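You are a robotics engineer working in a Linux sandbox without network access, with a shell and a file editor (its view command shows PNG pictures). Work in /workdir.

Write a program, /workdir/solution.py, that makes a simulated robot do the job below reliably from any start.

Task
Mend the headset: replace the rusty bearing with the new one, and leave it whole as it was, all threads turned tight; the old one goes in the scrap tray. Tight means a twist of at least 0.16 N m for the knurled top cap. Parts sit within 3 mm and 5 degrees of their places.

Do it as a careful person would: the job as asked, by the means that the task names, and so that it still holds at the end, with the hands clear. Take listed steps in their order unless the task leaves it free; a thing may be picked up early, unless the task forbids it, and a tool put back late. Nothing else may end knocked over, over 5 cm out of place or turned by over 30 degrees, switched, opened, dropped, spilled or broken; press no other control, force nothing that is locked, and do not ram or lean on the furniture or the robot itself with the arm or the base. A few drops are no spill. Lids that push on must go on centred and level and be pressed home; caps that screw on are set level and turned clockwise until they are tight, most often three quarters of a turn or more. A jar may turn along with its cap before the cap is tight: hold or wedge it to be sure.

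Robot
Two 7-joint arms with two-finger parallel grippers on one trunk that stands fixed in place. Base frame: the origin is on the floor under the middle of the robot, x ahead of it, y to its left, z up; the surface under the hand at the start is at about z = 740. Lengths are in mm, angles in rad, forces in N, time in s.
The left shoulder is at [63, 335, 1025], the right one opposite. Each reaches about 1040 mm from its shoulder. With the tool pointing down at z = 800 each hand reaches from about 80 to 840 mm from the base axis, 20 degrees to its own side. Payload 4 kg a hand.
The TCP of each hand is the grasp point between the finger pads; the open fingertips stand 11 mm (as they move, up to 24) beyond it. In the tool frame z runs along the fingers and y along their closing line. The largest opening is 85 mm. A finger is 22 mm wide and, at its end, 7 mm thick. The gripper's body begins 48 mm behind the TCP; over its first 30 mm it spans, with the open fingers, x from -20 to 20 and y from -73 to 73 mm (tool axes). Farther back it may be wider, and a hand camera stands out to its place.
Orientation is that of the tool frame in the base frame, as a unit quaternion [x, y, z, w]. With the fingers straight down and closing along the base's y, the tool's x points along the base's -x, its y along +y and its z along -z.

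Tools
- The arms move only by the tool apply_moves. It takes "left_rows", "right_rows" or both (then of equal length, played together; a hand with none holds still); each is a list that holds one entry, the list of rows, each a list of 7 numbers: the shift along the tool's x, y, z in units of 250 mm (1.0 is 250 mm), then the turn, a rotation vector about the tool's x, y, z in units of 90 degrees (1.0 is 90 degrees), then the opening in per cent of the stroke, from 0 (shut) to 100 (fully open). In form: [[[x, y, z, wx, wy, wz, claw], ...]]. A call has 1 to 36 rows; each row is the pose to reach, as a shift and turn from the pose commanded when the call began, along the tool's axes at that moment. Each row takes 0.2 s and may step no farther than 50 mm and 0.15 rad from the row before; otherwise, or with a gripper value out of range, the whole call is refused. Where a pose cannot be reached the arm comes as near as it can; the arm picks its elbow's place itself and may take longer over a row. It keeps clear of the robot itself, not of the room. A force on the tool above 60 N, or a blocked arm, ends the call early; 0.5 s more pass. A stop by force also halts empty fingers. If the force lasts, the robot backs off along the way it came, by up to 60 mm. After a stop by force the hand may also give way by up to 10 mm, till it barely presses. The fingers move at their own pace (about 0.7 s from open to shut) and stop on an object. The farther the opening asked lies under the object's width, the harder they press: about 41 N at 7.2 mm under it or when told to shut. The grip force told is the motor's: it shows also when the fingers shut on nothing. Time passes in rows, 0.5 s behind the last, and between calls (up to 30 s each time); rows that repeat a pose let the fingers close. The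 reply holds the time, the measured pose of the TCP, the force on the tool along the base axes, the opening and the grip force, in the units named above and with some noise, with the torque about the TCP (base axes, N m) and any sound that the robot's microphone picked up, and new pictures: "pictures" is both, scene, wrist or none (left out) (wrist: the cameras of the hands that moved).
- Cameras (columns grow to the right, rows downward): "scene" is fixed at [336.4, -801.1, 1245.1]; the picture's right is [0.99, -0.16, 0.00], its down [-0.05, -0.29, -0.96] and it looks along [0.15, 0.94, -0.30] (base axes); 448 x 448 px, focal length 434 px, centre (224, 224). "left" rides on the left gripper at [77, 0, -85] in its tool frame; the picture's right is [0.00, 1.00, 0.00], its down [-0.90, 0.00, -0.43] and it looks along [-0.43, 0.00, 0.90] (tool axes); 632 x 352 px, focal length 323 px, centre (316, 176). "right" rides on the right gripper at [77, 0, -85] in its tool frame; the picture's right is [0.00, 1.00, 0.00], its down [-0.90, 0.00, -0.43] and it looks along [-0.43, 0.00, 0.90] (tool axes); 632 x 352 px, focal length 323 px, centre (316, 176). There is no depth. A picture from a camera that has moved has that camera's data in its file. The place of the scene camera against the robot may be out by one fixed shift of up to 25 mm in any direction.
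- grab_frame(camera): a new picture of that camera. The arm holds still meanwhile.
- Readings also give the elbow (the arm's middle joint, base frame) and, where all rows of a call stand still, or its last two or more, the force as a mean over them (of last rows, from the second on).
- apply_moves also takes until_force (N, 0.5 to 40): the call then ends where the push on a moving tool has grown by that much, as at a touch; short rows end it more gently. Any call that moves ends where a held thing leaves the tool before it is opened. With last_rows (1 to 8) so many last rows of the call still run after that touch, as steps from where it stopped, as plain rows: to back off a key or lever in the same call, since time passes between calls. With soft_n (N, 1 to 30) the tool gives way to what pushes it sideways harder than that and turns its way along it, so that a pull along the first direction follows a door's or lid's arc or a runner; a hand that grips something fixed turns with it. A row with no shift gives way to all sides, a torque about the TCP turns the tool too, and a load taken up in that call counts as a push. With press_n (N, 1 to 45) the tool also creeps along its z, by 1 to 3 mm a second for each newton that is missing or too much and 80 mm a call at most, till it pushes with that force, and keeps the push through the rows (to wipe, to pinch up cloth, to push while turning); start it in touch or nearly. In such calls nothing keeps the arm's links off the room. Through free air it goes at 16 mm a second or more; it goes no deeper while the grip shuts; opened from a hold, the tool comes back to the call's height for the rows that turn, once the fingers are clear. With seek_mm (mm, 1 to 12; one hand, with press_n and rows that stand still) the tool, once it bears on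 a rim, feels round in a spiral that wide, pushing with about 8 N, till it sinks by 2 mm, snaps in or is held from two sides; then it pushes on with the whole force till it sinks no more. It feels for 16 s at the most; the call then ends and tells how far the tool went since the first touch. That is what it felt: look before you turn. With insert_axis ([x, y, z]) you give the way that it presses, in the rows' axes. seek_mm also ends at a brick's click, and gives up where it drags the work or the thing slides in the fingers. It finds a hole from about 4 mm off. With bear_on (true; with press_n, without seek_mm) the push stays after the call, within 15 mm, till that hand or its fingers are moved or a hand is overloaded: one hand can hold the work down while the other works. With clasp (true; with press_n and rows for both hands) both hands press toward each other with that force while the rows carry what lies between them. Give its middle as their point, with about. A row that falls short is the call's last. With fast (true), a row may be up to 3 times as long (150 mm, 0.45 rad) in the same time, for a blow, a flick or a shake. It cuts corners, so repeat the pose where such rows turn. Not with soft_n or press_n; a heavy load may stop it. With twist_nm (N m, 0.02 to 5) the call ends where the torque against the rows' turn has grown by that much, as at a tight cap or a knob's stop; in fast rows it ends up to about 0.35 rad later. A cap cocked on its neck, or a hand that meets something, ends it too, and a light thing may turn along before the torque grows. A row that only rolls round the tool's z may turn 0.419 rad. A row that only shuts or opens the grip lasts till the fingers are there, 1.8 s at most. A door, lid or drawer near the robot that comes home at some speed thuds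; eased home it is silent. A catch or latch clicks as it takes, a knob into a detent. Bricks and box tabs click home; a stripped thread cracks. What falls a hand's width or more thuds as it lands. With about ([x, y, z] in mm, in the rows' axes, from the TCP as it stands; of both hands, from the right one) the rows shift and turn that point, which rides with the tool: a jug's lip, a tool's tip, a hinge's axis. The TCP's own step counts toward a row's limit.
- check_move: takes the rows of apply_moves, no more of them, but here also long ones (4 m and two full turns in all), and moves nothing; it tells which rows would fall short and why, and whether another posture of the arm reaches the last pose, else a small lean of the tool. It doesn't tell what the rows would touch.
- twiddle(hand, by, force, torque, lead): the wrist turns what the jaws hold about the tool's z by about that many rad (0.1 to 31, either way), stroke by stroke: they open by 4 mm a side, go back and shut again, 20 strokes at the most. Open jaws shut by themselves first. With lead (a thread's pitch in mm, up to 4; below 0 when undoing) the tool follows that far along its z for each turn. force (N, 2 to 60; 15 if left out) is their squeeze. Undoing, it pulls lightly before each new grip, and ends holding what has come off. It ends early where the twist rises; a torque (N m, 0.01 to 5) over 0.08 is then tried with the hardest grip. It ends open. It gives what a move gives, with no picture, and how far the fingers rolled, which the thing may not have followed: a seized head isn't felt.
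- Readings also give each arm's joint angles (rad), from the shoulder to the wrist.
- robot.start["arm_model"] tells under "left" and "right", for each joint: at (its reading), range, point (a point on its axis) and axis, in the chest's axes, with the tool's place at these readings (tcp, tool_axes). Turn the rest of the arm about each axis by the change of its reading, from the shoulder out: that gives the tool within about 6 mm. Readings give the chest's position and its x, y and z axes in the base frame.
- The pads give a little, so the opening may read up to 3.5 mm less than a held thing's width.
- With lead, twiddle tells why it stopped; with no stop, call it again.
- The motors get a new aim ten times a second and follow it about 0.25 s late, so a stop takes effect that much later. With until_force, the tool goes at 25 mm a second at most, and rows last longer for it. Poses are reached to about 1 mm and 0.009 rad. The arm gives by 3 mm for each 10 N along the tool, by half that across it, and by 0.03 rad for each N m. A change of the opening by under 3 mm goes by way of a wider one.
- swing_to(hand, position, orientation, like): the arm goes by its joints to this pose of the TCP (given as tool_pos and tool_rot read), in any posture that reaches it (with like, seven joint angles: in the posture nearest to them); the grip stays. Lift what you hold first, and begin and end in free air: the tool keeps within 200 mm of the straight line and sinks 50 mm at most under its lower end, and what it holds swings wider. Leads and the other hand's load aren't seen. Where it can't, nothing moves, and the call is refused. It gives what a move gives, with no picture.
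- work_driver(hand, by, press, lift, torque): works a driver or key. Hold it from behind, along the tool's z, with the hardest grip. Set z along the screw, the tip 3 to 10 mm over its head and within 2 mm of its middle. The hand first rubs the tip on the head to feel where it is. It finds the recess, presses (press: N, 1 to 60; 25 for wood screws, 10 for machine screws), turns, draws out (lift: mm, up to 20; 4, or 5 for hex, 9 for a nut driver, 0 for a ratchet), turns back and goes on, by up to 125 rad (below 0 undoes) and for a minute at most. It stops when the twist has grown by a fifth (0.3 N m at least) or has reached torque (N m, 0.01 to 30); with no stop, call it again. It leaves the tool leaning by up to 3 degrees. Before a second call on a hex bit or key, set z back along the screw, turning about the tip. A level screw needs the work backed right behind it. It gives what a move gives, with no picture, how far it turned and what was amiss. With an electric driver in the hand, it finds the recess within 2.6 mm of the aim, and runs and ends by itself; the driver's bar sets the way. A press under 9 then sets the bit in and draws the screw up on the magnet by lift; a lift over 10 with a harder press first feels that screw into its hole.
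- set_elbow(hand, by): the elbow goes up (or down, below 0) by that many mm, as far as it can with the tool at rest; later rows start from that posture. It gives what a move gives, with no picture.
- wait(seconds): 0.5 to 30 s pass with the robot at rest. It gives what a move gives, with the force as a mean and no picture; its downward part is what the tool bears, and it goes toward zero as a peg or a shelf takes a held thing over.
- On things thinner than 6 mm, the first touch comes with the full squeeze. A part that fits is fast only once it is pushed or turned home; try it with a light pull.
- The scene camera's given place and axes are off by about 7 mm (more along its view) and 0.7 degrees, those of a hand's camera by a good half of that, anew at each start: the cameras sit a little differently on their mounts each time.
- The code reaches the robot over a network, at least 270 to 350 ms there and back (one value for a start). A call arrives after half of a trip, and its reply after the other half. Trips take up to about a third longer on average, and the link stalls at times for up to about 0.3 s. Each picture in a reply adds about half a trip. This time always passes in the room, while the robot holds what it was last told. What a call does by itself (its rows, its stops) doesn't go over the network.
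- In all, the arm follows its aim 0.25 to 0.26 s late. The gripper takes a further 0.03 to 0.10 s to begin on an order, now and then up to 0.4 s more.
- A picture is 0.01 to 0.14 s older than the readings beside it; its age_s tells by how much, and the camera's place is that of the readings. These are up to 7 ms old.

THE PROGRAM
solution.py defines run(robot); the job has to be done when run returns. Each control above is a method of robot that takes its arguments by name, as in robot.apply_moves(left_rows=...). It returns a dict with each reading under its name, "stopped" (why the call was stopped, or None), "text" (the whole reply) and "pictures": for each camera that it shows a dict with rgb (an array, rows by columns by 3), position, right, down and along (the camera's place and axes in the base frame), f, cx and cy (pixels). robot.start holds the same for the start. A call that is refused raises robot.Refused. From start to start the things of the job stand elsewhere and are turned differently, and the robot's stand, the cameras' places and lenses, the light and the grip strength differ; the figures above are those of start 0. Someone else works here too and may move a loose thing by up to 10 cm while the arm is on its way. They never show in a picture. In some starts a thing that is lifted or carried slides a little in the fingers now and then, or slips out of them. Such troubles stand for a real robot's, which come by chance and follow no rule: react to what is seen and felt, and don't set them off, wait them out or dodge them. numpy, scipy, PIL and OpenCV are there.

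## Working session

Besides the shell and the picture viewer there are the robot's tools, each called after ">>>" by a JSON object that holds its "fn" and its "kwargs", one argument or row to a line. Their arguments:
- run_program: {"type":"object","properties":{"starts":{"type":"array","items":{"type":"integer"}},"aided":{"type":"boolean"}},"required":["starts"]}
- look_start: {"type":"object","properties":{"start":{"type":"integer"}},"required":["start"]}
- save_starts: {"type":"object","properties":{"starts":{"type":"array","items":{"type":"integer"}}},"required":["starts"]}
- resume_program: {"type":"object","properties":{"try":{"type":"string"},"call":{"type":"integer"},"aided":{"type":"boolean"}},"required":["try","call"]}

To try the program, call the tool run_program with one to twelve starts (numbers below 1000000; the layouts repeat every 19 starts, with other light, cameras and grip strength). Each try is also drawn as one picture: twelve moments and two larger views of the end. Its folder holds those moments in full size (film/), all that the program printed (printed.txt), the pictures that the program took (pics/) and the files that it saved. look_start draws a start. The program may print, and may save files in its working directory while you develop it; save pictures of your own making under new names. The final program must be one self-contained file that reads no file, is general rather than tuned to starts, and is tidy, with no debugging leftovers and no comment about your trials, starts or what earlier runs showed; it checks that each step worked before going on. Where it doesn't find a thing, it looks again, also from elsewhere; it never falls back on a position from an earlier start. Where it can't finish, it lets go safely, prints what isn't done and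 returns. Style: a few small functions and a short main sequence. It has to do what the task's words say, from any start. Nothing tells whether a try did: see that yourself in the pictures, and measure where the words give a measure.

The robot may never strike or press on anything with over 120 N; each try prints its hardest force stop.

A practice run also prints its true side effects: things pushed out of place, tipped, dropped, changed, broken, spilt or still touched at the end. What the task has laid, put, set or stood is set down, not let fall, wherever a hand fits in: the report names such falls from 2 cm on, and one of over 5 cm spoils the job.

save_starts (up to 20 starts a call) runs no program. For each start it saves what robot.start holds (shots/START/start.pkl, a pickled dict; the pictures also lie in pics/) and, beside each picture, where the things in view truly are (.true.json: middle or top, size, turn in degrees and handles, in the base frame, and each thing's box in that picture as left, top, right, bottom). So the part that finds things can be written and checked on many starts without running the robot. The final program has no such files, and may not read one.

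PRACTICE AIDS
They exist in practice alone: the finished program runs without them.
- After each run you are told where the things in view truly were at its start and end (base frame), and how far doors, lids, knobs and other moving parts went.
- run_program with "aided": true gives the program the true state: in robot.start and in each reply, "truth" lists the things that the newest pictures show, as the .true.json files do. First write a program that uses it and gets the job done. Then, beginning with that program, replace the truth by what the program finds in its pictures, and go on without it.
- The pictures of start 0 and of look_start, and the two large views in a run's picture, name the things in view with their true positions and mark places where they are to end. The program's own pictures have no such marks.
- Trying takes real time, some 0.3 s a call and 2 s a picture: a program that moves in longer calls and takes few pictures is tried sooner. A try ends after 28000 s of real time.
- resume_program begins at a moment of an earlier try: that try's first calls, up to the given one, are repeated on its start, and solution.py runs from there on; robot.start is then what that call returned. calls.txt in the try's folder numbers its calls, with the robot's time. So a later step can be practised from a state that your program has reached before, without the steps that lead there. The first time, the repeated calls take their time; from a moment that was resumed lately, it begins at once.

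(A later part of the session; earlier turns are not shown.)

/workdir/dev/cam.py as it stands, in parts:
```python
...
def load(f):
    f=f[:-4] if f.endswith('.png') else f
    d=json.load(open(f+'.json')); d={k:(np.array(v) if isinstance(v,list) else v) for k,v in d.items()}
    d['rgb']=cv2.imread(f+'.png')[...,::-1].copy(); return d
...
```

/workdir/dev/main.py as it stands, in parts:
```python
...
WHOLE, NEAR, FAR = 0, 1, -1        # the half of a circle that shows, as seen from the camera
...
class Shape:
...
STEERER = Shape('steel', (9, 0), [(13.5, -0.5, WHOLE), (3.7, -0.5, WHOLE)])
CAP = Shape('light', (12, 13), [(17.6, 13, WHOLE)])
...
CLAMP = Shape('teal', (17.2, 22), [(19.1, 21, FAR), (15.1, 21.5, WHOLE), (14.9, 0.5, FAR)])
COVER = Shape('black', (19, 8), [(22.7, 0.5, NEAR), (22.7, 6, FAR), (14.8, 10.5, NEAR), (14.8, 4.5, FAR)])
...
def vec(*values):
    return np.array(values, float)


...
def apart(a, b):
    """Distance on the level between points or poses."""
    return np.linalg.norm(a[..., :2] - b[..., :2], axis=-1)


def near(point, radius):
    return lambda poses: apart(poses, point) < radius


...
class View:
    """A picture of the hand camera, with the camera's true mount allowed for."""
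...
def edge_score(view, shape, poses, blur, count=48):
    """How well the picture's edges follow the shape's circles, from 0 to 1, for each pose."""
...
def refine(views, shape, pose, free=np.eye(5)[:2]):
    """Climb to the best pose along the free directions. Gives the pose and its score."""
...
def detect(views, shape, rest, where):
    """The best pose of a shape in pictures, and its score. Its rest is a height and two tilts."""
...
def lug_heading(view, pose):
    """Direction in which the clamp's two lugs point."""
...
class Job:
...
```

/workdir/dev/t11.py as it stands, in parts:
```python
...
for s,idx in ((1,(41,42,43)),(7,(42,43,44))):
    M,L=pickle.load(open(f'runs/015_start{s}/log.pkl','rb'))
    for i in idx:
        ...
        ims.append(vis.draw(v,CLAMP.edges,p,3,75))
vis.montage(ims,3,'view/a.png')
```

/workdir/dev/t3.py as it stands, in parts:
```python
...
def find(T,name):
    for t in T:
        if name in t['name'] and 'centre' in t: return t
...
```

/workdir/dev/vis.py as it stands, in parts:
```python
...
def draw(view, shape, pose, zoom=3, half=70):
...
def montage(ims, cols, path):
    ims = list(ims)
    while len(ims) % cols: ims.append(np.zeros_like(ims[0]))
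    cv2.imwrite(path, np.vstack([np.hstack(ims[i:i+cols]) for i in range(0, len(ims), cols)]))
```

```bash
    return Rot.from_euler('ZY', (yaw, 180 + lean), degrees=True)


def reach(gap):
    """How far the fingertips stand beyond the TCP at an opening."""
    return np.sqrt(57.15 ** 2 - (gap / 2 - 5) ** 2) - 32.8


class Hand:
    """One arm, moved through poses in the base frame, with its gripper rolled by a fixed angle."""

    def __init__(self, robot, side, roll=0.0):
        self.robot, self.side = robot, side
        self.roll = Rot.from_euler('z', roll, degrees=True)
        self.floor = 740.0 - BENCH
        self.mount = np.zeros(6)
        self.goal = vec(0, 0, 0, roll, 0)
        self.resync(robot.start)

    def read(self, reply):
        self.reply, self.stopped = reply, reply['stopped']
        self.pos = vec(*reply[self.side + '_tool_pos']) - (0, 0, self.floor)
        self.rot = Rot.from_quat(reply[self.side + '_tool_rot'])
        self.opening = reply[self.side + '_opening']

    def resync(self, reply, gap=None):
        """Take the measured pose for the commanded one."""
        self.read(reply)
        _, across, along = (self.rot * self.roll.inv()).as_matrix().T
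        yaw = wrap(heading(across) - 90, self.goal[3])
        self.goal = vec(*self.pos, yaw, heading((-along[2], -along[:2] @ towards(yaw))))
        self.aim, self.aim_rot, self.gain = self.pos, self.rot, 0.9
        self.gap = self.opening if gap is None else gap

    def send(self, poses, **options):
        back, turns = self.aim_rot.inv(), [attitude(*p[3:]) * self.roll for p in poses]
        rows = [[*back.apply(p[:3] - self.aim) / 250, *(back * turn).as_rotvec(degrees=True) / 90,
                 min(self.gap / 0.85, 100)] for p, turn in zip(poses, turns)]
        self.read(self.robot.apply_moves(**{self.side + '_rows': [np.array(rows).tolist()]}, **options))
        self.goal, off = poses[-1], (turns[-1].inv() * self.rot).as_rotvec()
        if self.stopped or np.linalg.norm(self.pos - self.goal[:3]) > 6 or np.linalg.norm(off) > 0.07:
            self.resync(self.reply, self.gap)
            return False
        self.aim = self.goal[:3] + self.gain * (self.pos - self.goal[:3])
        self.aim_rot, self.gain = turns[-1] * Rot.from_rotvec(self.gain * off), 0.35
        return True

    def move(self, *poses, gap=None, step=40.0, hold=0, pictures='none', **options):
        """Go straight through poses, which keep what they leave out. Tells whether the hand got there."""
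        self.gap = self.gap if gap is None else gap
        path = [self.goal]
        for pose, size in zip(poses, np.broadcast_to(step, len(poses))):
            pose = np.r_[pose, path[-1][len(pose):]]
            way = pose - path[-1]
            count = np.ceil(max(np.linalg.norm(way[:3]) / size, np.linalg.norm(way[3:]) / 7.6) - 0.01)
            path += list(np.linspace(path[-1], pose, int(count) + 1)[1:])
        path = (path[1:] or path) + [path[-1]] * hold
        while path:
            now = list(itertools.takewhile(lambda p: abs(p[3] - self.goal[3]) < 140, path[:36]))
            path = path[len(now):]
            if not self.send(now, pictures='none' if path else pictures, **options):
                return False
        return True

    def shift(self, way, **options):
        return self.move(self.goal[:3] + way, **options)

    def settle(self, pose):
        """Come at a pose from above till the hand is right there."""
        for _ in range(4):
            if apart(self.pos, pose) < 0.9 and abs(self.pos[2] - pose[2]) < 0.4:
                return
            self.move(raised(pose, pose[2] + 2), pose)

    def grip(self, gap, **options):
        self.move(gap=gap, hold=2, **options)

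    def holds(self, part):
        return self.gap < part.width - 5 and abs(self.opening - part.width) < 2.5

    def view(self):
        if self.side not in (self.reply.get('pictures') or {}):
            self.read(self.robot.apply_moves(
                **{self.side + '_rows': [[[0, 0, 0, 0, 0, 0, min(self.gap / 0.85, 100)]]]}, pictures='wrist'))
        return View(self.reply['pictures'][self.side], self.floor, self.mount)


# ---------------------------------------------------------------- the job

class Job:
    def __init__(self, robot):
        self.robot, self.hand, self.helper = robot, Hand(robot, 'right'), Hand(robot, 'left', roll=90)
        self.cap = Part('top cap', 36, 13, 278, 12, CAP, CAP_REVERSE)
        self.clamp = Part('clamp', 38.5, 22, 256, 24, CLAMP)
        self.orange = Part('orange spacer', 35.5, 10, 246, 9.6, tube('orange', 17.9, 14.9, 10))
        self.gold = Part('gold spacer', 35.5, 10, 236, 9.6, tube('gold', 17.9, 14.9, 10))
        self.cover = Part('dust cover', 44.5, 11, 225, 16, COVER, COVER_REVERSE)
        self.ring = Part('compression ring', 35.5, 5, 224, 4.6, tube('blue', 17.9, 14.8, 5))
        self.rusty = Part('rusty bearing', 40, 7, 217, 4.6, tube('brown', 20.3, 14.9, 7))
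        self.new = Part('new bearing', 40, 7, 217, 4.6, BEARING, BEARING_REVERSE)
        self.stack = [self.ring, self.cover, self.gold, self.orange, self.clamp]
        self.parts = [self.rusty, self.new, *self.stack, self.cap]
        self.axis = self.holder = self.tray = None
        self.yaw = 0.0                 # of the kit
        self.spots = list(SPOTS)
        self.lugs = self.lugs_home = 90.0  # where the clamp's lugs point, and where they did at first
        self.lugs_held = 180.0         # the same against the hand's yaw
        self.middle = 0.0              # of the fingers, along the tool's y
        self.held = np.zeros(3)        # underside of the held part, in the tool's frame
        self.held_tilt = 0.0           # about the closing line
        self.first_sight = None        # where the camera saw it as it was gripped

    # ---- getting about

    def in_kit(self, x, y):
        return self.axis + x * towards(self.yaw) + y * towards(self.yaw + 90)

    def kit_xy(self, points):
        return (points[..., :2] - self.axis) @ np.array([towards(self.yaw), towards(self.yaw + 90)]).T

    def over(self, xy, z, yaw=YAW):
        """The hand's pose that has the middle of its fingers over a point."""
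        return vec(*(xy[:2] - self.middle * towards(yaw + 90)), z, yaw, 0)

    def clearance(self, pose, obstacles=FRAME):
        """Room between obstacles and the hand on its way straight down to a pose."""
        balls = attitude(*pose[3:]).apply(HAND[:, :3]) + pose[:3]
        x, y = self.kit_xy(balls).T
        return min(np.where(balls[:, 2] - HAND[:, 3] < top,
                            np.hypot(x - x0, y - np.clip(y, y0, y1)) - radius - HAND[:, 3], 99).min()
                   for x0, y0, y1, radius, top in obstacles)

    def is_clear(self, start, end):
        return min(self.clearance(pose) for pose in np.linspace(start, end, 15)) > 30

    def climb(self, pose):
        """The way from a pose to above the frame, by the lane if that can be reached."""
        low = raised(pose, LOW)
        lane = np.r_[self.in_kit(*LANE), low[2:]]
        if pose[2] < HIGH - 30 and self.is_clear(low, lane):
            return [low, lane, raised(lane, HIGH)]
        return [raised(pose, HIGH)]

    def travel(self, goal, **options):
        """Go to a pose: low where the frame is not in the way, and else over it."""
        start = self.hand.goal
        route = [raised(start, LOW), raised(goal, LOW)]
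        if apart(start, goal) < 8 and np.abs(start - goal)[3:].max() < 5:
            route = []
        elif max(start[2], goal[2]) > HIGH - 30 or not self.is_clear(*route):
            route = self.climb(start) + self.climb(goal)[::-1]
        if self.clearance(goal) < 15:
            return self.hand.move(*route, gap=options.get('gap')) and self.hand.move(goal, until_force=8, **options)
        return self.hand.move(*route, goal, **options)

    def look_from(self, pose, gap=None):
        self.travel(pose, gap=gap, hold=1, pictures='wrist')
        return self.hand.view()

    # ---- finding the kit

    def survey(self):
        self.stow_helper()
        self.holder = self.look_for('holder', self.spot_holder)
        self.set_axis(self.look_for('top cap', self.spot_cap))
        self.tray = self.look_for('scrap tray', spot_tray)
        self.calibrate()
        self.locate(self.new)
        self.sight_cap()

    def stow_helper(self):
        self.helper.move(raised(self.helper.goal, HIGH), vec(250, 520, 500, 90, 0))

    def look_for(self, name, finder):
        """Look from where the hand is, and then from high over the bench, till the finder gives something."""
        found = finder(self.hand.view())
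        for x, y in itertools.product((450, 330), (-60, -240, 140)):
            if found is None:
                self.hand.move(raised(self.hand.goal, HIGH), vec(x, y, 430, 0, 0), hold=1, pictures='wrist')
                found = finder(self.hand.view())
        if found is None:
            raise Stuck(f'the {name} is not to be seen')
        return found

    def spot_holder(self, view):
        pose, score = detect([view], HOLDER, (0, 0, 0), near(view.origin, 700))
        return pose if score > 0.45 else None

    def spot_cap(self, view):
        teal = view.blob('teal', self.clamp.top - 8)
        if len(teal) < 60 or abs(apart(teal.mean(0), self.holder) - 167) > 50:
            return None
        pose, score = detect([view], CAP, (self.cap.seat, 0, 0), near(teal.mean(0), 35))
        return pose if score > 0.35 else None

    def set_axis(self, pose):
        self.axis = pose[:2]
        self.yaw = wrap(heading(self.holder[:2] - self.axis) - HOLDER_BEARING)

    def calibrate(self):
        """Find the camera's true mount from views of the holder, and the mat's height by touching that."""
        hand, views = self.hand, []
        self.travel(self.over(self.holder, 110))
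        for x, y, z, yaw in [(0, 0, 110, 0), (45, -15, 165, 0), (-60, -35, 125, 0), (20, 30, 85, 0), (0, 0, 65, 0),
                             (0, 0, 65, -90), (-45, -15, 145, -90), (-40, -30, 145, -180), (0, 0, 65, -180)]:
            hand.move(self.over(self.holder[:2] + self.in_kit(x, y) - self.axis, z, YAW + yaw), hold=2, pictures='wrist')
            view = hand.view()
            pose, score = detect([view], HOLDER, (0, 0, 0), near(self.holder, 30))
            if score > 0.45:
                views.append((view, view.project(pose[:3] + (0, 0, HOLDER_TOP))))
        if len(views) < 6:
            raise Stuck('the camera could not be calibrated')
        self.solve_mount(views)
        hand.move(self.over(self.holder, 65), gap=14)
        if hand.move(self.over(self.holder, 46), self.over(self.holder, 22), step=(5, 1.5), until_force=3):
            raise Stuck('the holder was not felt')
        hand.floor = self.helper.floor = hand.floor + hand.pos[2] - reach(14) - HOLDER_TOP
        hand.resync(hand.reply)
        self.helper.resync(hand.reply)
        self.solve_mount(views)

    def solve_mount(self, views):
        def errors(x):
            for view, _ in views:
                view.floor = self.hand.floor
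                view.remount(x[:6])
            seen = [view.project(vec(*x[6:], HOLDER_TOP)) - pixel for view, pixel in views]
            return np.r_[np.ravel(seen) / 0.3, x[:3] / 8, x[3:6] / 0.6]
        best = least_squares(errors, np.r_[self.hand.mount, self.holder[:2]], loss='soft_l1').x
        self.hand.mount, self.holder = best[:6], best[6:]

    def sight_cap(self):
        """Measure the steerer's axis on the cap, from two sides, and how the clamp is turned."""
        for _ in range(3):
            views = [self.look_from(self.over(self.axis, HIGH, yaw), gap=60) for yaw in (YAW, -90)]
            seen = [detect([view], CAP, (self.cap.seat, 0, 0), near(self.axis, 25)) for view in views]
            if min(score for _, score in seen) > 0.35 and apart(seen[0][0], seen[1][0]) < 1.5:
                self.set_axis((seen[0][0] + seen[1][0]) / 2)
                self.lugs = self.lugs_home = lug_heading(views[1], vec(*self.axis, self.clamp.seat, 0, 0))
                return
            self.set_axis(self.look_for('top cap', self.spot_cap))
        raise Stuck('the top cap could not be measured')

    def follow_kit(self, view):
        """See that the steerer stands where it did, and go by its new place if not. Tells whether it has moved."""
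        tops = [(STEERER, STEERER_TOP), (CAP, self.cap.seat), (CAP, self.cap.seat + THREAD)]
        for radius in (2, 110):
            pose, score = max((detect([view], shape, (z, 0, 0), near(self.axis, radius)) for shape, z in tops),
                              key=lambda found: found[1])
            if score > (0.3 if radius == 2 else 0.55):
                way = pose[:2] - self.axis
                if np.linalg.norm(way) < 3:
                    return False
                self.axis, self.holder = self.axis + way, self.holder + way
                return True
        return False

    # ---- finding a loose part

    def neighbours(self, part):
        """Places of the other things that are known to lie about."""
        return [p.pose[:2] for p in self.parts if p.pose is not None and p is not part]

    def note_pose(self, part, view, pose):
        part.pose = pose
        if part is self.clamp:
            self.lugs = lug_heading(view, pose)

    def confirm(self, part, view):
        """Tells whether the part lies as it is thought to, and corrects its place."""
        pose, score = detect([view], part.looks, part.pose[2:], near(part.pose, 6))
        if score > 0.42:
            self.note_pose(part, view, pose)
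        return score > 0.42

    def locate(self, part):
        """Bring the hand over a loose part and see how it lies, looking round for it if need be."""
        wrong = []
        if part.pose is not None:
            view = self.look_from(self.grasp_for(part) + (0, 0, 50, 0, 0), gap=part.width + 14)
            if self.confirm(part, view) or self.examine(part, part.pose):
                return
        for x, y, z, yaw in LOOKOUTS:
            view = self.look_from(self.over(self.in_kit(x, y), z, yaw), gap=85)
            for _ in range(2):
                guess = self.guess(part, view, wrong)
                if guess is not None:
                    if self.examine(part, guess):
                        return
                    wrong.append(guess)
        raise Stuck(f'the {part.name} is not to be seen')

    def guess(self, part, view, wrong):
        """The likeliest place of a part in a picture taken from afar."""
        def where(poses):
            x, y = self.kit_xy(poses).T
            free = [apart(poses, place) > 18 for place in self.neighbours(part) + wrong + [self.axis]]
            return np.all(free + [abs(x + 85) < 215, abs(y - 125) < 525, apart(poses, view.origin) < 330], 0)
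        shapes = filter(None, (part.shape, part.reverse))
        pose, score = max((detect([view], shape, (0, 0, 0), where) for shape in shapes), key=lambda found: found[1])
        return pose if score > 0.25 else None

    def rests(self, part):
        """The heights and tilts at which a part may have come to rest."""
        level = [(z, 0, 0) for z in (0, BENCH, PEDESTAL)]
        if apart(part.pose, self.tray) < 60:
            level = [(TRAY_FLOOR, 0, 0)] + level
        if part is self.cap and apart(part.pose, self.holder) < 20:
            level = [(HOLDER_TOP, 0, 0)] + level
        leans = [(part.width / 2, 90), (10, 34) if part is self.cap else (7, 20)]
        return level + [(z, *tilt * towards(way)) for z, tilt in leans for way in range(0, 360, 30)]

    def examine(self, part, guess):
        """Look closely at a place, from two heights. Tells whether the part is there, and notes how it lies."""
        part.pose, part.flipped = vec(*guess[:2], 0, 0, 0), False
        grasp, others = self.grasp_for(part), self.neighbours(part)
        views = [self.look_from(grasp + (0, 0, rise, 0, 0), gap=60) for rise in (120, 55)]

        def where(poses):
            return np.all([apart(poses, guess) < 40] + [apart(poses, place) > 8 for place in others], 0)

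        def merit(found):
            return found[1] - 0.05 * np.any(found[0][3:]) if found[1] else 0
        shapes = list(filter(None, (part.shape, part.reverse)))
        found = [(*detect(views, shape, rest, where), shape) for shape in shapes for rest in self.rests(part)]
        found = sorted(found, key=merit, reverse=True)[:3]
        found += [(*refine(views, shape, pose, np.diag((1, 1, 1, 3, 3))), shape) for pose, score, shape in found if score]
        pose, score, shape = max(found, key=merit)
        if score < 0.38:
            part.pose = None
            return False
        part.flipped = shape is part.reverse
        self.note_pose(part, views[-1], pose)
        return True

    # ---- in the hand

    def sight_held(self, part):
        """The held part's place in the tool's frame as the camera sees it: at the noted depth, and at any."""
        hand = self.hand
        view, (x, y, z) = hand.view(), np.c_[hand.rot.as_matrix().T, np.zeros((3, 2))]
        start = np.r_[hand.pos + hand.rot.apply(self.held), (hand.goal[4] + self.held_tilt) * towards(hand.goal[3] + 90)]
        grid = start + np.mgrid[-6:6.1, -14:6.1].reshape(2, -1).T @ np.array([x, z])
        rough = grid[np.argmax(edge_score(view, part.looks, grid, 2.0) * colour_score(view, part.looks, grid))]
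        ray = np.r_[start[:3] - view.origin, 0, 0]
        fits = refine([view], part.looks, start, [x, y]), refine([view], part.looks, rough, [x, y, ray / 70])
        return [hand.rot.inv().apply(pose[:3] - hand.pos) for pose, _ in fits]

    def note_hold(self, part, pose):
        """Note how a part that has just been gripped at a pose sits in the fingers."""
        hand = self.hand
        self.held = hand.rot.inv().apply(pose[:3] - hand.pos)
        self.held[1], self.held_tilt = self.middle, pose[3:] @ towards(hand.goal[3] + 90) - hand.goal[4]
        self.first_sight = self.sight_held(part)
        if part is self.clamp:
            self.lugs_held = lug_heading(hand.view(), pose) - hand.goal[3]
        part.pose, part.missed = None, []

    def close_on(self, part, pose):
        self.hand.move(gap=part.width - 10, hold=3, pictures='wrist')
        if self.hand.holds(part):
            self.note_hold(part, pose)
        return self.hand.holds(part)

    def check_hold(self, part):
        """Look at whether the part has slid in the fingers, and note where it is now."""
        flat, deep = self.sight_held(part)
        slide = deep - self.first_sight[1]
        still = abs(slide[0] + 0.7 * slide[2]) < 0.9 and np.linalg.norm(slide) < 2.5
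        self.held = flat if still else self.first_sight[0] + slide

    def carrying(self, part, xy, z):
        """The hand's pose that has the held part upright, with its underside at a point."""
        yaw = wrap(self.lugs_home - self.lugs_held, -155) if part is self.clamp else YAW
        turn = (yaw, np.clip(-self.held_tilt, -36, 36))
        return vec(*(vec(*xy[:2], z) - attitude(*turn).apply(self.held)), *turn)

    def turn_over(self, part):
        """Pass an upside-down part to the left hand, face to face, which sets it down right way up."""
        hand, helper, meeting = self.hand, self.helper, vec(*self.in_kit(*MEETING), 140)
        way, rest = np.r_[towards(self.yaw + 90), 0], self.free_spot(part, (-150, 45))
        giving = np.r_[meeting - attitude(self.yaw - 90, 90).apply(self.held), self.yaw - 90, 90]
        taking = np.r_[meeting + (reach(part.width) - part.height - 1) * way, self.yaw + 90, 90]
        self.travel(np.r_[giving[:4], 0])
        hand.move(giving, hold=1)
        if not hand.holds(part):
            return
        depth = self.held[2]
        self.check_hold(part)
        taking[:3] += hand.pos + hand.rot.apply(self.held) - meeting
        helper.move(taking + np.r_[90 * way + (0, 0, 190), 0, -60], taking + np.r_[45 * way, 0, 0], gap=part.width + 18)
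        helper.move(taking, step=5, until_force=6)
        helper.grip(part.width - 10)
        if helper.holds(part):
            hand.grip(part.width + 14)
        else:
            helper.grip(part.width + 18)
        hand.shift(-60 * way, step=15)
        hand.move(self.over(self.in_kit(-150, -200), 220))
        passed = helper.holds(part)
        helper.move(vec(*helper.goal[:2], 170), vec(*rest, 170, self.yaw + 90, 0))
        if passed:
            helper.move(vec(*rest, 55))
            helper.move(vec(*rest, 15), step=2.5, until_force=3)
            helper.grip(part.width + 14)
            part.pose, part.flipped = vec(*rest, STEM * (part is self.cap), 0, 0), False
        self.stow_helper()

    # ---- on the bench

    def grasp_for(self, part):
        """The hand's pose to grip a loose part in: clear of all else, and as upright as may be."""
        if np.linalg.norm(part.pose[3:]) > 8:
            yaws = heading(part.pose[3:]) + vec(-90, 90)
        else:
            yaws = self.lugs + vec(180, 0) if part is self.clamp else YAW - 45 * np.arange(7)
        things = [(x, y, y, 22, 20) for x, y in self.kit_xy(np.array(self.neighbours(part) + [self.holder]))
                  if apart(vec(x, y), self.kit_xy(part.pose)) > 15]

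        def pose_at(yaw, lean):
            middle = part.pose[:3] + tilt_of(part.pose).apply((0, 0, part.height / 2))
            z = min(part.pose[2], middle[2] - 3)
            slant = np.sin(np.radians(lean))
            tips = vec(*middle[:2] - 13 * slant * towards(yaw), z + 0.1 + 11 * abs(slant))
            tips[2] -= 0 if z < 5 else 3 if part is self.cap else 5
            return np.r_[tips - attitude(yaw, lean).apply((0, self.middle, reach(part.width))), yaw, lean]

        def cost(pose):
            missed = sum(np.abs(pose - other)[3:].max() < 10 for other in part.missed)
            return (3 * max(15 - self.clearance(pose), 0) + max(4 - self.clearance(pose, things + FRAME), 0)
                    + abs(pose[4]) / 3 + abs(pose[3] - YAW) / 100 + 12 * missed + 30 * (abs(pose[3] + 160) > 155))
        return min((pose_at(yaw, lean) for yaw in wrap(yaws, -160) for lean in (0, 15, -15, 28, -28)), key=cost)

    def pick_up(self, part):
        """Grip a part that lies loose. Tells whether it is held."""
        hand = self.hand
        self.locate(part)
        grasp = self.grasp_for(part)
        if self.travel(grasp + (0, 0, part.height + 12, 0, 0), gap=part.width + 14):
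            if hand.move(grasp, step=5, until_force=8):
                hand.settle(grasp)
            if np.linalg.norm(hand.pos - grasp[:3]) < 3 and self.close_on(part, part.pose):
                return True
        part.missed.append(grasp)
        hand.grip(part.width + 14)
        return False

    def set_down(self, part, xy, z, aimed=False):
        """Lower the held part till it rests at about height z, and let go. Tells whether it lies there."""
        hand = self.hand
        hover = z + 15 + STEM * (part is self.cap) + abs(self.held_tilt) / 4
        self.travel(self.carrying(part, xy, hover), hold=1, pictures='wrist' if aimed else 'none')
        if aimed and hand.holds(part):
            self.check_hold(part)
        if hand.holds(part):
            hand.move(self.carrying(part, xy, hover - 4), self.carrying(part, xy, z - 14), step=(5, 3), until_force=3)
        if not hand.holds(part):
            return False
        part.pose = vec(*(hand.pos + hand.rot.apply(self.held))[:2], z, 0, 0)
        hand.grip(part.width + 12)
        hand.shift((0, 0, 50), hold=1, pictures='wrist')
        return self.confirm(part, hand.view())

    def free_spot(self, part, *wishes):
        for spot in (self.in_kit(*s) for s in [*wishes, *self.spots]):
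            if all(apart(spot, place) > 55 for place in self.neighbours(part)) and apart(spot, self.tray) > 110:
                return spot
        raise Stuck(f'there is no room for the {part.name}')

    def park(self, part):
        """Put the held part by: the cap in its holder, the cover on a spacer, where its rim can be gripped deep."""
        if part is self.cap:
            done = self.set_down(part, self.holder, HOLDER_TOP, aimed=True)
            self.middle = self.held[1] if done and not self.held_tilt else self.middle
            return done
        if part is self.cover and not part.flipped and not np.any(self.gold.pose[2:]):
            return self.set_down(part, self.gold.pose, 6, aimed=True)
        return self.set_down(part, self.free_spot(part), 0)

    def scrap(self, part):
        """Lay the held part in the tray. Tells whether it is seen to lie there."""
        self.look_from(self.over(self.tray + 30 * towards(YAW), 190))
        self.tray = self.look_for('scrap tray', spot_tray)
        if not self.set_down(part, self.tray, TRAY_FLOOR):
            return False
        self.look_from(self.over(self.tray + 30 * towards(YAW), 190))
        self.tray = self.look_for('scrap tray', spot_tray)
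        return apart(part.pose, self.tray) < 20

    # ---- at the steerer

    def feel_top(self, part):
        """Press on whatever is uppermost round the steerer, and give its height."""
        hand, yaw = self.hand, -90 if part is self.clamp else YAW
        view = self.look_from(self.over(self.axis, HIGH, yaw), gap=33)
        if self.follow_kit(view):
            view = self.look_from(self.over(self.axis, HIGH, yaw))
        hand.move(self.over(self.axis, 210 + reach(33), yaw), step=4, until_force=5)
        top = hand.pos[2] - reach(33)
        if part is self.clamp and top > part.top - 2.5:
            self.lugs = lug_heading(view, vec(*self.axis, top - part.height, 0, 0))
        return top

    def straddle(self, part, tips):
        """Open the fingers, which rest on the part, and lower them round it till their tips are at a height."""
        hand = self.hand
        yaw = wrap(self.lugs + 180, -160) if part is self.clamp else YAW
        pose = self.over(self.axis, tips + reach(part.width), wrap(yaw + 180, -160) if abs(yaw + 160) > 150 else yaw)
        hand.shift((0, 0, 2), gap=part.width + 14, hold=2)
        hand.move(raised(pose, hand.goal[2]))
        if hand.move(pose, step=5, until_force=8):
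            hand.settle(pose)

    def clear_steerer(self, part):
        self.hand.grip(part.width + 14)
        self.hand.move(raised(self.hand.goal, HIGH), step=20)

    def lift_off(self, part):
        return self.hand.move(raised(self.hand.goal, HIGH), step=5, until_force=20) and self.hand.holds(part)

    def take_off(self, part, top):
        """Lift a part, whose top has been felt at a height, off the steerer. Tells whether it is held."""
        top = part.top if top < part.top + 2.5 else top
        self.straddle(part, top - part.bite)
        part.flipped = False
        gripped = self.unscrew() if part is self.cap else self.close_on(part, vec(*self.axis, top - part.height, 0, 0))
        if gripped and self.lift_off(part):
            return True
        self.clear_steerer(part)
        return False

    def unscrew(self):
        """Undo the cap by a turn and a half at a time. Tells whether it has come off and is held."""
        hand, cap = self.hand, self.cap
        for turns in range(5):
            reply = self.robot.twiddle(hand='right', by=-9.4, lead=-1.0, force=30)
            hand.resync(reply, gap=cap.width - 10)
            if hand.holds(cap):
                self.note_hold(cap, vec(*self.axis, hand.pos[2] - reach(cap.width) + 2, 0, 0))
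                return True
            hand.move(self.over(self.axis, cap.top - cap.bite + reach(cap.width)), gap=cap.width + 14)
            hand.settle(hand.goal)
        return False

    def enter(self, part, rim):
        """Ease the held part past the top of the steerer, trying a little aside if it bears on that."""
        hand = self.hand
        depth = THREAD / 2 + 0.3 if part is self.cap else 6
        for aside in [(0, 0), (1.2, 0), (-1.2, 0), (0, 1.2), (0, -1.2), (2.4, 0), (-2.4, 0)]:
            xy = self.axis + (attitude(hand.goal[3]).apply((*aside, 0)))[:2]
            hand.move(self.carrying(part, xy, rim + 3), self.carrying(part, xy, rim - depth - 1.5),
                      step=(5, 1.5), until_force=4)
            if not hand.holds(part):
                return False
            if (hand.pos + hand.rot.apply(self.held))[2] < rim - depth:
                return True
            hand.shift((0, 0, 8), hold=1, pictures='wrist')
            self.check_hold(part)
        return False

    def put_on(self, part):
        """Thread the held part over the steerer, down to its seat. Tells whether it sits there."""
        hand = self.hand
        rim = STEERER_TOP + STEM * (part is self.cap)
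        self.look_from(raised(self.carrying(part, self.axis, rim + 15), HIGH))
        if not hand.holds(part):
            return False
        self.check_hold(part)
        if not self.enter(part, rim):
            if hand.holds(part) and self.lift_off(part):
                self.park(part)
            return False
        hand.move(self.carrying(part, self.axis, part.seat - 3), step=1.5 if part is self.cap else 4,
                  until_force=4 if part is self.cap else 9)
        set_down = hand.holds(part)
        self.clear_steerer(part)
        seated = abs(self.feel_top(part) - part.top - THREAD * (part is self.cap)) < 2
        return set_down and seated and (part is not self.clamp or abs(wrap(self.lugs - self.lugs_home)) < 2.5)

    def take(self, part):
        """Get hold of a part: where it is known to lie, or on the steerer, or wherever it has fallen."""
        if part.pose is None:
            top = self.feel_top(part)
            if top > part.top - 2.5:
                return self.take_off(part, top)
            self.clear_steerer(part)
        return self.pick_up(part)

    def bring(self, part, place):
        """Take a part from wherever it is and place it, starting over when it is lost or doesn't go."""
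        for _ in range(16):
            if not (self.hand.holds(part) or self.take(part)):
                continue
            if abs(self.held_tilt) > 5 and (part.flipped or place == self.put_on):
                self.park(part)
            elif part.flipped:
                self.turn_over(part)
            elif place(part):
                return
        raise Stuck(f'the {part.name} could not be put in its place')

    def is_tight(self):
        """Twist the cap, which is between the fingers, and tell whether it stands the twist asked for."""
        hand = self.hand
        hand.grip(0)
        yaw = hand.goal[3]
        hand.move(hand.goal + (0, 0, 0, -30, 0), twist_nm=TIGHT * 1.25)
        return bool(hand.stopped) and hand.holds(self.cap) and yaw - hand.goal[3] < 20

    def tighten(self):
        """Screw the cap down till it is home and tight; one that has jammed on the way is put on anew."""
        hand, cap, stopped = self.hand, self.cap, False
        for _ in range(12):
            top = self.feel_top(cap)
            home = abs(top - cap.top) < 1.3
            if top < cap.top - 2.5 or (stopped and not home):
                self.bring(cap, self.put_on)
                stopped = False
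                continue
            self.straddle(cap, cap.seat + 2 if stopped else max(top - 11, cap.seat + 3))
            tight = stopped and self.is_tight()
            if not stopped:
                hand.resync(self.robot.twiddle(hand='right', by=9.4, lead=1.0, force=20, torque=TIGHT * 1.55))
            stopped = not stopped and bool(hand.stopped)
            self.clear_steerer(cap)
            if tight:
                return
        raise Stuck('the top cap could not be tightened')

    def withdraw(self):
        """Set down whatever is still held, and take the hand clear of the work."""
        for part in self.parts:
            if part.pose is None and self.hand.holds(part) and self.clearance(self.hand.goal) > 0:
                self.set_down(part, self.free_spot(part), 0)
        self.hand.grip(max(self.hand.gap, 60))
        self.hand.move(raised(self.hand.goal, HIGH + 80), step=20)


def run(robot):
    job = Job(robot)
    steps = [('find the kit', job.survey, ())]
    steps += [(f'take off the {part.name}', job.bring, (part, job.park)) for part in [job.cap] + job.stack[::-1]]
    steps += [('scrap the rusty bearing', job.bring, (job.rusty, job.scrap))]
    steps += [(f'put on the {part.name}', job.bring, (part, job.put_on)) for part in [job.new] + job.stack + [job.cap]]
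    steps += [('tighten the top cap', job.tighten, ())]
    for done, (_, step, arguments) in enumerate(steps):
        try:
            step(*arguments)
        except (Stuck, robot.Refused) as trouble:
            print(f'Stopped, as {trouble}. Not done:', ', '.join(name for name, *_ in steps[done:]))
            break
    job.withdraw()
EOF
python3 - <<'EOF'
import re
p='/workdir/dev/wrap.py'; s=open(p).read()
s=s.replace("""('__init__', 'in_kit', 'kit_xy', 'in_front', 'over', 'clearance', 'travel', 'carrying', 'solve_mount', 'grasp_for', 'note_hold', 'find_steerer')""","""('__init__', 'in_kit', 'kit_xy', 'over', 'clearance', 'is_clear', 'climb', 'travel', 'look_from', 'carrying', 'solve_mount', 'note_hold', 'set_axis', 'neighbours', 'note_pose', 'rests', 'free_spot', 'clear_steerer', 'lift_off', 'close_on', 'take', 'stow_helper', 'spot_holder', 'spot_cap')""")
s=s.replace("""        if r is not None: _say('<', name if owner else label, '=', _fmt(r))""","""        if r is not None and not (name == 'detect' and _CTX and _CTX[-1].startswith(('examine', 'follow'))): _say('<', name if owner else label, '=', _fmt(r))
        if name in ('examine', 'confirm'): _say('  pose', _fmt(a[1].pose), 'flipped', a[1].flipped, 'TRUE', _true(a[0].robot.last, a[1]))
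        if name == 'check_hold': _say('  held', _fmt(a[0].held), 'tilt', _fmt(a[0].held_tilt))
        if name in ('turn_over', 'examine'): _BRIEF.append(f'{name}({a[1].name})={r}')""")
s=s.replace("""('take_off', 'pick_up', 'park', 'scrap', 'put_on') and not r""","""('take_off', 'pick_up', 'park', 'scrap', 'put_on', 'enter') and not r""")
s=s.replace("""            s.t = r.get('t', s.t)""","""            s.t = r.get('t', s.t); s.last = r""")
s=s.replace("""                rv = (Rot.from_quat(r['right_tool_rot']) * attitude(0).inv()).as_rotvec(degrees=True)
""","""                sd = 'left' if 'left_rows' in k else 'right'
                _, ac, al = Rot.from_quat(r[sd + '_tool_rot']).as_matrix().T; yw = heading(ac) - 90
                rv = vec(wrap(yw, -160), heading((-al[2], -al[:2] @ towards(yw))))
""")
s=s.replace("""name[:5], opts or '', _fmt(np.array(r['right_tool_pos']) - (0, 0, 752)), _fmt(rv), 'F', r['right_ft_force'], 'Tz', r['right_ft_torque'][2], 'op', r['right_opening'], 'g', r['right_gripper_force'], (r['stopped'] or '')[:110]""","""'L' if sd == 'left' else '', name[:5] if name != 'apply_moves' else '', ' '.join(f'{a[:7]}={b}' for a, b in opts.items()), _fmt(np.array(r[sd + '_tool_pos']) - (0, 0, 752)), _fmt(rv), 'F', round(float(np.linalg.norm(r[sd + '_ft_force'])), 1), ('Tz %s' % r[sd + '_ft_torque'][2]) if abs(r[sd + '_ft_torque'][2]) > .08 else '', 'op', r[sd + '_opening'], (r['stopped'] or '').replace('the force on the tool changed by as much as was asked for', 'TOUCH').replace('stopped in ', '').replace('(right hand)', '')[:90]""")
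s=s.replace("""_CTX = []
""","""_CTX = []
_KEY = {'top cap': 'top cap', 'clamp': 'clamp', 'orange spacer': 'orange', 'gold spacer': 'gold', 'dust cover': 'dust', 'compression ring': 'compression', 'rusty bearing': 'rusty', 'new bearing': 'new bearing'}
def _true(r, part):
    for t in r.get('truth') or []:
        if _KEY[part.name] in t['name'] and 'centre' in t: return f"{t['centre'][:2]} z{t['foot_top_z'][0] - 752:.0f}..{t['foot_top_z'][1] - 752:.0f} yaw {t['yaw']} tilt {t['tilt']}"
""")
open(p,'w').write(s)
EOF
cat > dev/build.sh <<'EOF'
cat /workdir/dev/main.py $1 /workdir/dev/wrap.py > /workdir/solution.py; python3 -m py_compile /workdir/solution.py
EOF
python3 -m pyflakes dev/main.py 2>/dev/null; python3 - <<'EOF'
import pickle
M,L=pickle.load(open('/workdir/runs/015_start1/log.pkl','rb'))
print(set(t['name'] for e in L for t in e['truth']))
for i,e in enumerate(L[:50]): print(i,e['ctx'][-1][:30],end=' | ')
EOF
```

```text
{'orange steerer spacer', 'paste pot', 'gold steerer spacer', 'new bearing', 'teal collar clamp', 'grease pot', 'scrap tray', 'knurled top cap', 'rusty bearing', 'headset kit board', 'threadlock dropper', 'headset leaflet', 'blue compression ring', 'black dust cover', 'purple stunt peg', 'purple scooter frame'}
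0 calibrate() | 1 calibrate() | 2 calibrate() | 3 calibrate() | 4 calibrate() | 5 calibrate() | 6 calibrate() | 7 calibrate() | 8 calibrate() | 9 sight_cap() | 10 sight_cap() | 11 set_down(top cap,[445.7, -269. | 12 set_down(top cap,[445.7, -269. | 13 close_on(clamp,[550.7, -138.7, | 14 set_down(clamp,[401.4, -354.2] | 15 close_on(orange spacer,[550.7, | 16 set_down(orange spacer,[360.3, | 17 close_on(gold spacer,[550.7, - | 18 set_down(gold spacer,[430.3, - | 19 close_on(dust cover,[550.7, -1 | 20 set_down(dust cover,[431.0, -9 | 21 set_down(dust cover,[431.0, -9 | 22 close_on(compression ring,[550 | 23 set_down(compression ring,[370 | 24 close_on(rusty bearing,[550.7, | 25 set_down(rusty bearing,[383.0, | 26 locate(new bearing) | 27 close_on(new bearing,[365.6, - | 28 put_on(new bearing) | 29 locate(compression ring) | 30 close_on(compression ring,[370 | 31 put_on(compression ring) | 32 locate(dust cover) | 33 close_on(dust cover,[431.1, -9 | 34 put_on(dust cover) | 35 locate(gold spacer) | 36 close_on(gold spacer,[430.7, - | 37 put_on(gold spacer) | 38 locate(orange spacer) | 39 close_on(orange spacer,[361.3, | 40 put_on(orange spacer) | 41 locate(clamp) | 42 close_on(clamp,[400.5, -354.5, | 43 put_on(clamp) | 44 locate(top cap) | 45 close_on(top cap,[446.4, -268. | 46 put_on(top cap) | 47 set_down(top cap,[445.7, -269. | 48 set_down(top cap,[445.7, -269. | 49 locate(top cap) | 
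```

```bash
cd /workdir && cat > dev/t12.py <<'EOF'
import sys,pickle,time; sys.path.insert(0,'dev')
from main import *
from t3 import find
np.set_printoptions(precision=1,suppress=True,linewidth=190)
M=pickle.load(open('dev/mounts.pkl','rb'))
# steerer check
for s in (4,6,7):
    L=pickle.load(open(f'runs/013_start{s}/log.pkl','rb'))
    B=np.array(find(L[0]['truth'],'new bearing')['centre']); ax=np.array([B[0]+185,B[1]+130.3])
    out=[]
    for e in L:
        if e['tag'].startswith(('stack','on ')):
            v=View(e['pic'],752,M[s]); t=time.time()
            r=[detect([v],sh,(z,0,0),near(ax,2)) for sh,z in [(STEERER,276),(CAP,278),(CAP,282)]]
            p,sc=max(r,key=lambda f:f[1])
            far=max((detect([v],sh,(z,0,0),lambda P:(apart(P,ax)<110)&(apart(P,ax)>9)) for sh,z in [(STEERER,276),(CAP,278)]),key=lambda f:f[1])
            out.append(f"{e['tag']} z{e['pos'][2]-752:.0f} op{e['opening']:.0f} {[round(float(x[1]),2) for x in r]} {None if p is None else p[:2]-ax} far {far[1]:.2f} {None if far[0] is None else far[0][:2]-ax} {time.time()-t:.1f}s")
    print('\n'.join(out[:16] if s==4 else out[:6]))
EOF
python3 dev/t12.py
```

```text
stack cap z318 op50 [0.09, 0.61, 0.46] [-0.9  0.2] far 0.31 [31.2 83.9] 1.1s
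stack clamp z318 op52 [0.82, 0.4, 0.19] [-1.  -0.3] far 0.40 [-1.4  7.1] 0.9s
stack orange z317 op49 [0.6, 0.14, 0.0] [-1.4  0.6] far 0.32 [30.7 84.5] 0.9s
stack gold z318 op49 [0.59, 0.14, 0.0] [-1.3  0.5] far 0.32 [31.5 85.6] 0.9s
stack dust z319 op58 [0.61, 0.14, 0.0] [-1.2  0.5] far 0.33 [32.1 84.7] 0.9s
stack blue z319 op50 [0.61, 0.11, 0.0] [-1.2  0.5] far 0.34 [31.9 85.1] 1.0s
stack rusty z318 op54 [0.61, 0.14, 0.0] [-1.6  0.6] far 0.39 [31.5 84.4] 1.2s
on new z315 op54 [0.6, 0.13, 0.0] [-1.4  0.5] far 0.37 [29.8 82.5] 1.2s
on blue z318 op49 [0.67, 0.2, 0.0] [-1.   0.4] far 0.31 [32.2 85.6] 1.0s
on dust z315 op59 [0.61, 0.15, 0.0] [-1.3  0.5] far 0.36 [29.3 84.3] 1.0s
on gold z316 op49 [0.59, 0.13, 0.0] [-1.1  0.5] far 0.34 [31.  83.8] 0.9s
on orange z315 op49 [0.61, 0.14, 0.0] [-1.3  0.5] far 0.32 [30.2 83. ] 0.9s
on clamp z315 op52 [0.82, 0.22, 0.0] [-0.9 -0.3] far 0.30 [-1.4  8.1] 0.9s
stack cap z317 op51 [0.1, 0.6, 0.53] [-1.4  0. ] far 0.41 [82.9 28.3] 1.0s
stack clamp z317 op53 [0.82, 0.46, 0.19] [-1.1 -0.6] far 0.47 [-0.6  6.9] 1.0s
stack orange z318 op49 [0.5, 0.21, 0.14] [-1.8  0.2] far 0.44 [83.6 28.1] 1.2s
stack gold z318 op49 [0.49, 0.23, 0.15] [-1.9  0.3] far 0.43 [82.6 27.6] 1.1s
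stack dust z317 op58 [0.51, 0.26, 0.13] [-1.9  0.2] far 0.36 [81.7 27.9] 1.1s
stack blue z318 op49 [0.5, 0.21, 0.14] [-1.9  0.3] far 0.43 [83.3 28.8] 1.1s
stack cap z316 op50 [0.19, 0.65, 0.47] [-0.2 -0.9] far 0.40 [74.9 -6.2] 0.9s
stack clamp z318 op52 [0.83, 0.4, 0.0] [ 0.  -0.9] far 0.41 [0.3 7.2] 0.9s
stack orange z318 op49 [0.64, 0.23, 0.15] [-0.3 -0.5] far 0.41 [80.6  4.4] 0.9s
stack gold z318 op49 [0.64, 0.22, 0.15] [-0.3 -0.5] far 0.41 [79.8  4.3] 0.9s
stack dust z318 op58 [0.64, 0.22, 0.15] [-0.3 -0.4] far 0.41 [79.9  4.3] 0.9s
stack blue z318 op49 [0.63, 0.22, 0.15] [-0.2 -0.4] far 0.41 [79.9  4.3] 0.9s
```

```bash
cd /workdir && cat > dev/t13.py <<'EOF'
import sys,pickle,time; sys.path.insert(0,'dev')
from main import *
import vis
np.set_printoptions(precision=2,suppress=True,linewidth=190)
items=[]
for s in (1,7):
    M,L=pickle.load(open(f'runs/015_start{s}/log.pkl','rb'))
    for e in L:
        if 'clamp' in e['ctx'][-1]:
            v=View(e['pic'],M['floor'],M['mount']); pos=vec(*e['pos'])-(0,0,M['floor'])
            k=e['ctx'][-1]
            if k.startswith('close_on'): z=256 if pos[2]>100 else 0
            elif k.startswith('put_on'): z=pos[2]-(lastz)
            else: z=0
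            if k.startswith('close_on'): lastz=pos[2]-z
            items.append((v,vec(*pos[:2],z,0,0),k[:8]))
sh=CLAMP
for rep in range(3):
    fits=[]
    for v,p,k in items:
        q,sc=detect([v],sh,p[2:],near(p,7)); ray=np.r_[q[:3]-v.origin,0,0]
        d,sd=refine([v],sh,q,[(1,0,0,0,0),(0,1,0,0,0),ray/70]); fits.append((v,q)); print(k,q[:2]-p[:2],round(sc,2),'dz',round(d[2]-q[2],1),end=' | ')
    print()
    new=[]
    for r,h,side in sh.edges:
        best=max((np.mean([edge_score(v,Shape('teal',(0,0),[(r+dr,h+dh,side)]),q[None],0.8)[0] for v,q in fits]),r+dr,h+dh) for dr in np.arange(-.9,.91,.15) for dh in np.arange(-1.5,1.51,.25))
        new.append((round(float(best[1]),2),round(float(best[2]),2),side)); print(new[-1],round(best[0],2))
    sh=Shape('teal',sh.face,new)
vis.montage([vis.draw(v,sh.edges,q,3,75) for v,q in fits[:3]],3,'view/a.png')
EOF
python3 dev/t13.py
```

```text
close_on [-0.62  0.08] 0.44 dz 2.9 | set_down [-0.14  0.34] 0.62 dz -2.3 | locate(c [ 2.53 -0.85] 0.64 dz -2.1 | close_on [-0.43 -0.09] 0.47 dz -1.9 | put_on(c [-0.24  0.05] 0.54 dz 1.5 | close_on [ 0.3  -0.79] 0.44 dz 0.2 | set_down [ 0.05 -0.97] 0.63 dz -2.0 | locate(c [ 1.75 -1.36] 0.63 dz -1.3 | close_on [-0.14 -0.22] 0.45 dz 1.7 | put_on(c [0.03 0.16] 0.54 dz 1.3 | 
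(18.95, 21.5, -1) 0.62
(14.65, 20.25, 0) 0.6
(14.0, 1.75, -1) 0.33
close_on [-0.25  0.24] 0.46 dz -5.6 | set_down [-0.01 -0.16] 0.66 dz 0.7 | locate(c [ 2.66 -1.29] 0.67 dz 1.4 | close_on [-0.3  -0.03] 0.53 dz -0.6 | put_on(c [-0.31  0.11] 0.58 dz 0.2 | close_on [ 1.05 -0.01] 0.45 dz -1.7 | set_down [ 0.24 -1.45] 0.67 dz 0.6 | locate(c [ 1.87 -1.68] 0.67 dz 1.2 | close_on [ 0.05 -0.14] 0.52 dz -0.2 | put_on(c [-0.16  0.41] 0.58 dz 0.0 | 
(18.65, 22.0, -1) 0.62
(14.65, 20.25, 0) 0.61
(13.7, 2.25, -1) 0.35
close_on [-0.21  0.31] 0.47 dz -2.5 | set_down [-0.07 -0.16] 0.66 dz 1.2 | locate(c [ 2.66 -1.29] 0.66 dz 1.7 | close_on [-0.36  0.04] 0.53 dz -0.4 | put_on(c [-0.31  0.11] 0.58 dz 0.4 | close_on [1.01 0.07] 0.46 dz -1.9 | set_down [ 0.18 -1.45] 0.67 dz 1.0 | locate(c [ 1.87 -1.68] 0.66 dz 1.9 | close_on [ 0.11 -0.14] 0.52 dz -0.3 | put_on(c [-0.16  0.34] 0.58 dz -0.2 | 
(18.65, 22.0, -1) 0.62
(14.65, 20.25, 0) 0.61
(13.7, 2.25, -1) 0.35
```

View /workdir/view/a.png

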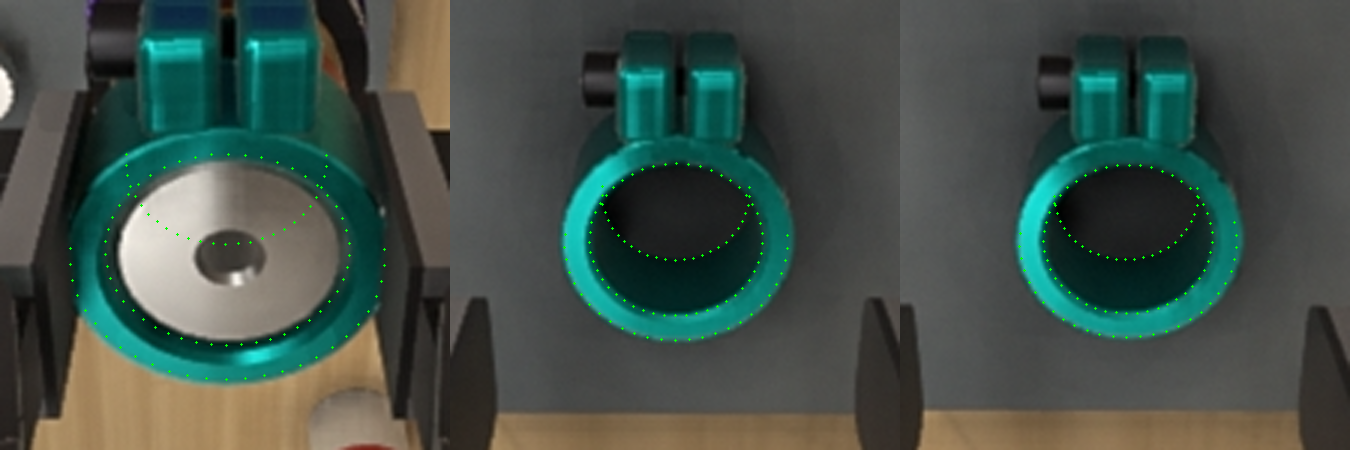

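```bash
cd /workdir && cat > dev/t14.py <<'EOF'
import sys,pickle,time; sys.path.insert(0,'dev')
from main import *
from t3 import find
np.set_printoptions(precision=1,suppress=True,linewidth=190)
class R: start=pickle.load(open('shots/0/start.pkl','rb'))
j=Job(R); KEY={'top cap': 'top cap', 'clamp': 'clamp', 'orange spacer': 'orange', 'gold spacer': 'gold', 'dust cover': 'dust', 'compression ring': 'compression', 'rusty bearing': 'rusty', 'new bearing': 'new bearing'}
j.clamp.shape=Shape('teal',(17.2,22),[(18.95,21.5,FAR),(14.65,20.25,WHOLE),(14.0,1.75,FAR)])
data={}
for s in (1,7):
    M,L=pickle.load(open(f'runs/015_start{s}/log.pkl','rb'))
    depth={}
    for e in L:
        k=e['ctx'][-1]; part=next((p for p in j.parts if p.name in k),None)
        if not part: continue
        pos=vec(*e['pos'])-(0,0,M['floor'])
        if k.startswith('close_on'):
            z=float(k.split(',')[3]); depth[part]=pos[2]-z
        elif abs(e['opening']-part.width)<2.5 and part in depth:
            v=View(e['pic'],M['floor'],M['mount']); p=vec(*pos[:2],pos[2]-depth[part],0,0)
            data.setdefault(part,[]).append((v,p,e))
def ev(part,sh):
    out=[]
    for v,p,e in data[part]:
        q,sc=refine([v],sh,p); ray=np.r_[q[:3]-v.origin,0,0]
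        d,sd=refine([v],sh,q,[(1,0,0,0,0),(0,1,0,0,0),ray/70]); out.append(d[2]-q[2])
        if part is j.clamp: print('lugs',round(lug_heading(v,q),1),find(e['truth'],'clamp')['yaw'],end=' ')
    print(part.name,np.array(out),round(sc,2))
for part in data: ev(part,part.shape)
sh=COVER
for rep in range(2):
    fits=[(v,refine([v],sh,p)[0]) for v,p,e in data[j.cover]]
    new=[]
    for r,h,side in sh.edges:
        best=max((np.mean([edge_score(v,Shape('teal',(0,0),[(r+dr,h+dh,side)]),q[None],0.8)[0] for v,q in fits]),r+dr,h+dh) for dr in np.arange(-.6,.61,.1) for dh in np.arange(-.75,.76,.25))
        new.append((round(float(best[1]),2),round(float(best[2]),2),side)); print(new[-1],round(best[0],2))
    sh=Shape('black',sh.face,new); ev(j.cover,sh)
import vis
vis.montage([vis.draw(v,sh.edges,q,2,95) for v,q in fits[:3]],3,'view/a.png')
EOF
python3 dev/t14.py
```

```text
dust cover [2.1 1.6 1.3 1.2] 0.73
new bearing [ 0.3 -0.2] 0.61
compression ring [0.5 0.2] 0.7
gold spacer [0.6 0. ] 0.59
orange spacer [-0.6  0.2] 0.64
lugs 92.0 -89.0 lugs 94.3 -87.0 clamp [ 0.2 -0.1] 0.58
top cap [-0.6  0.3 -0.4  0.1 -0.7  0.2 -0.4  0.5 -0.9  0.3 -0.5 -1.6 -1.1 -1.3] 0.5
(22.8, -0.25, 1) 0.57
(22.6, 6.75, -1) 0.61
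(14.7, 10.0, 1) 0.64
(14.4, 5.25, -1) 0.68
dust cover [ 0.   0.6 -0.2  0.1] 0.77
(22.8, -0.5, 1) 0.57
(22.2, 7.5, -1) 0.63
(14.7, 10.0, 1) 0.65
(14.4, 5.25, -1) 0.68
dust cover [ 0.   0.7 -0.4 -0.2] 0.77
```

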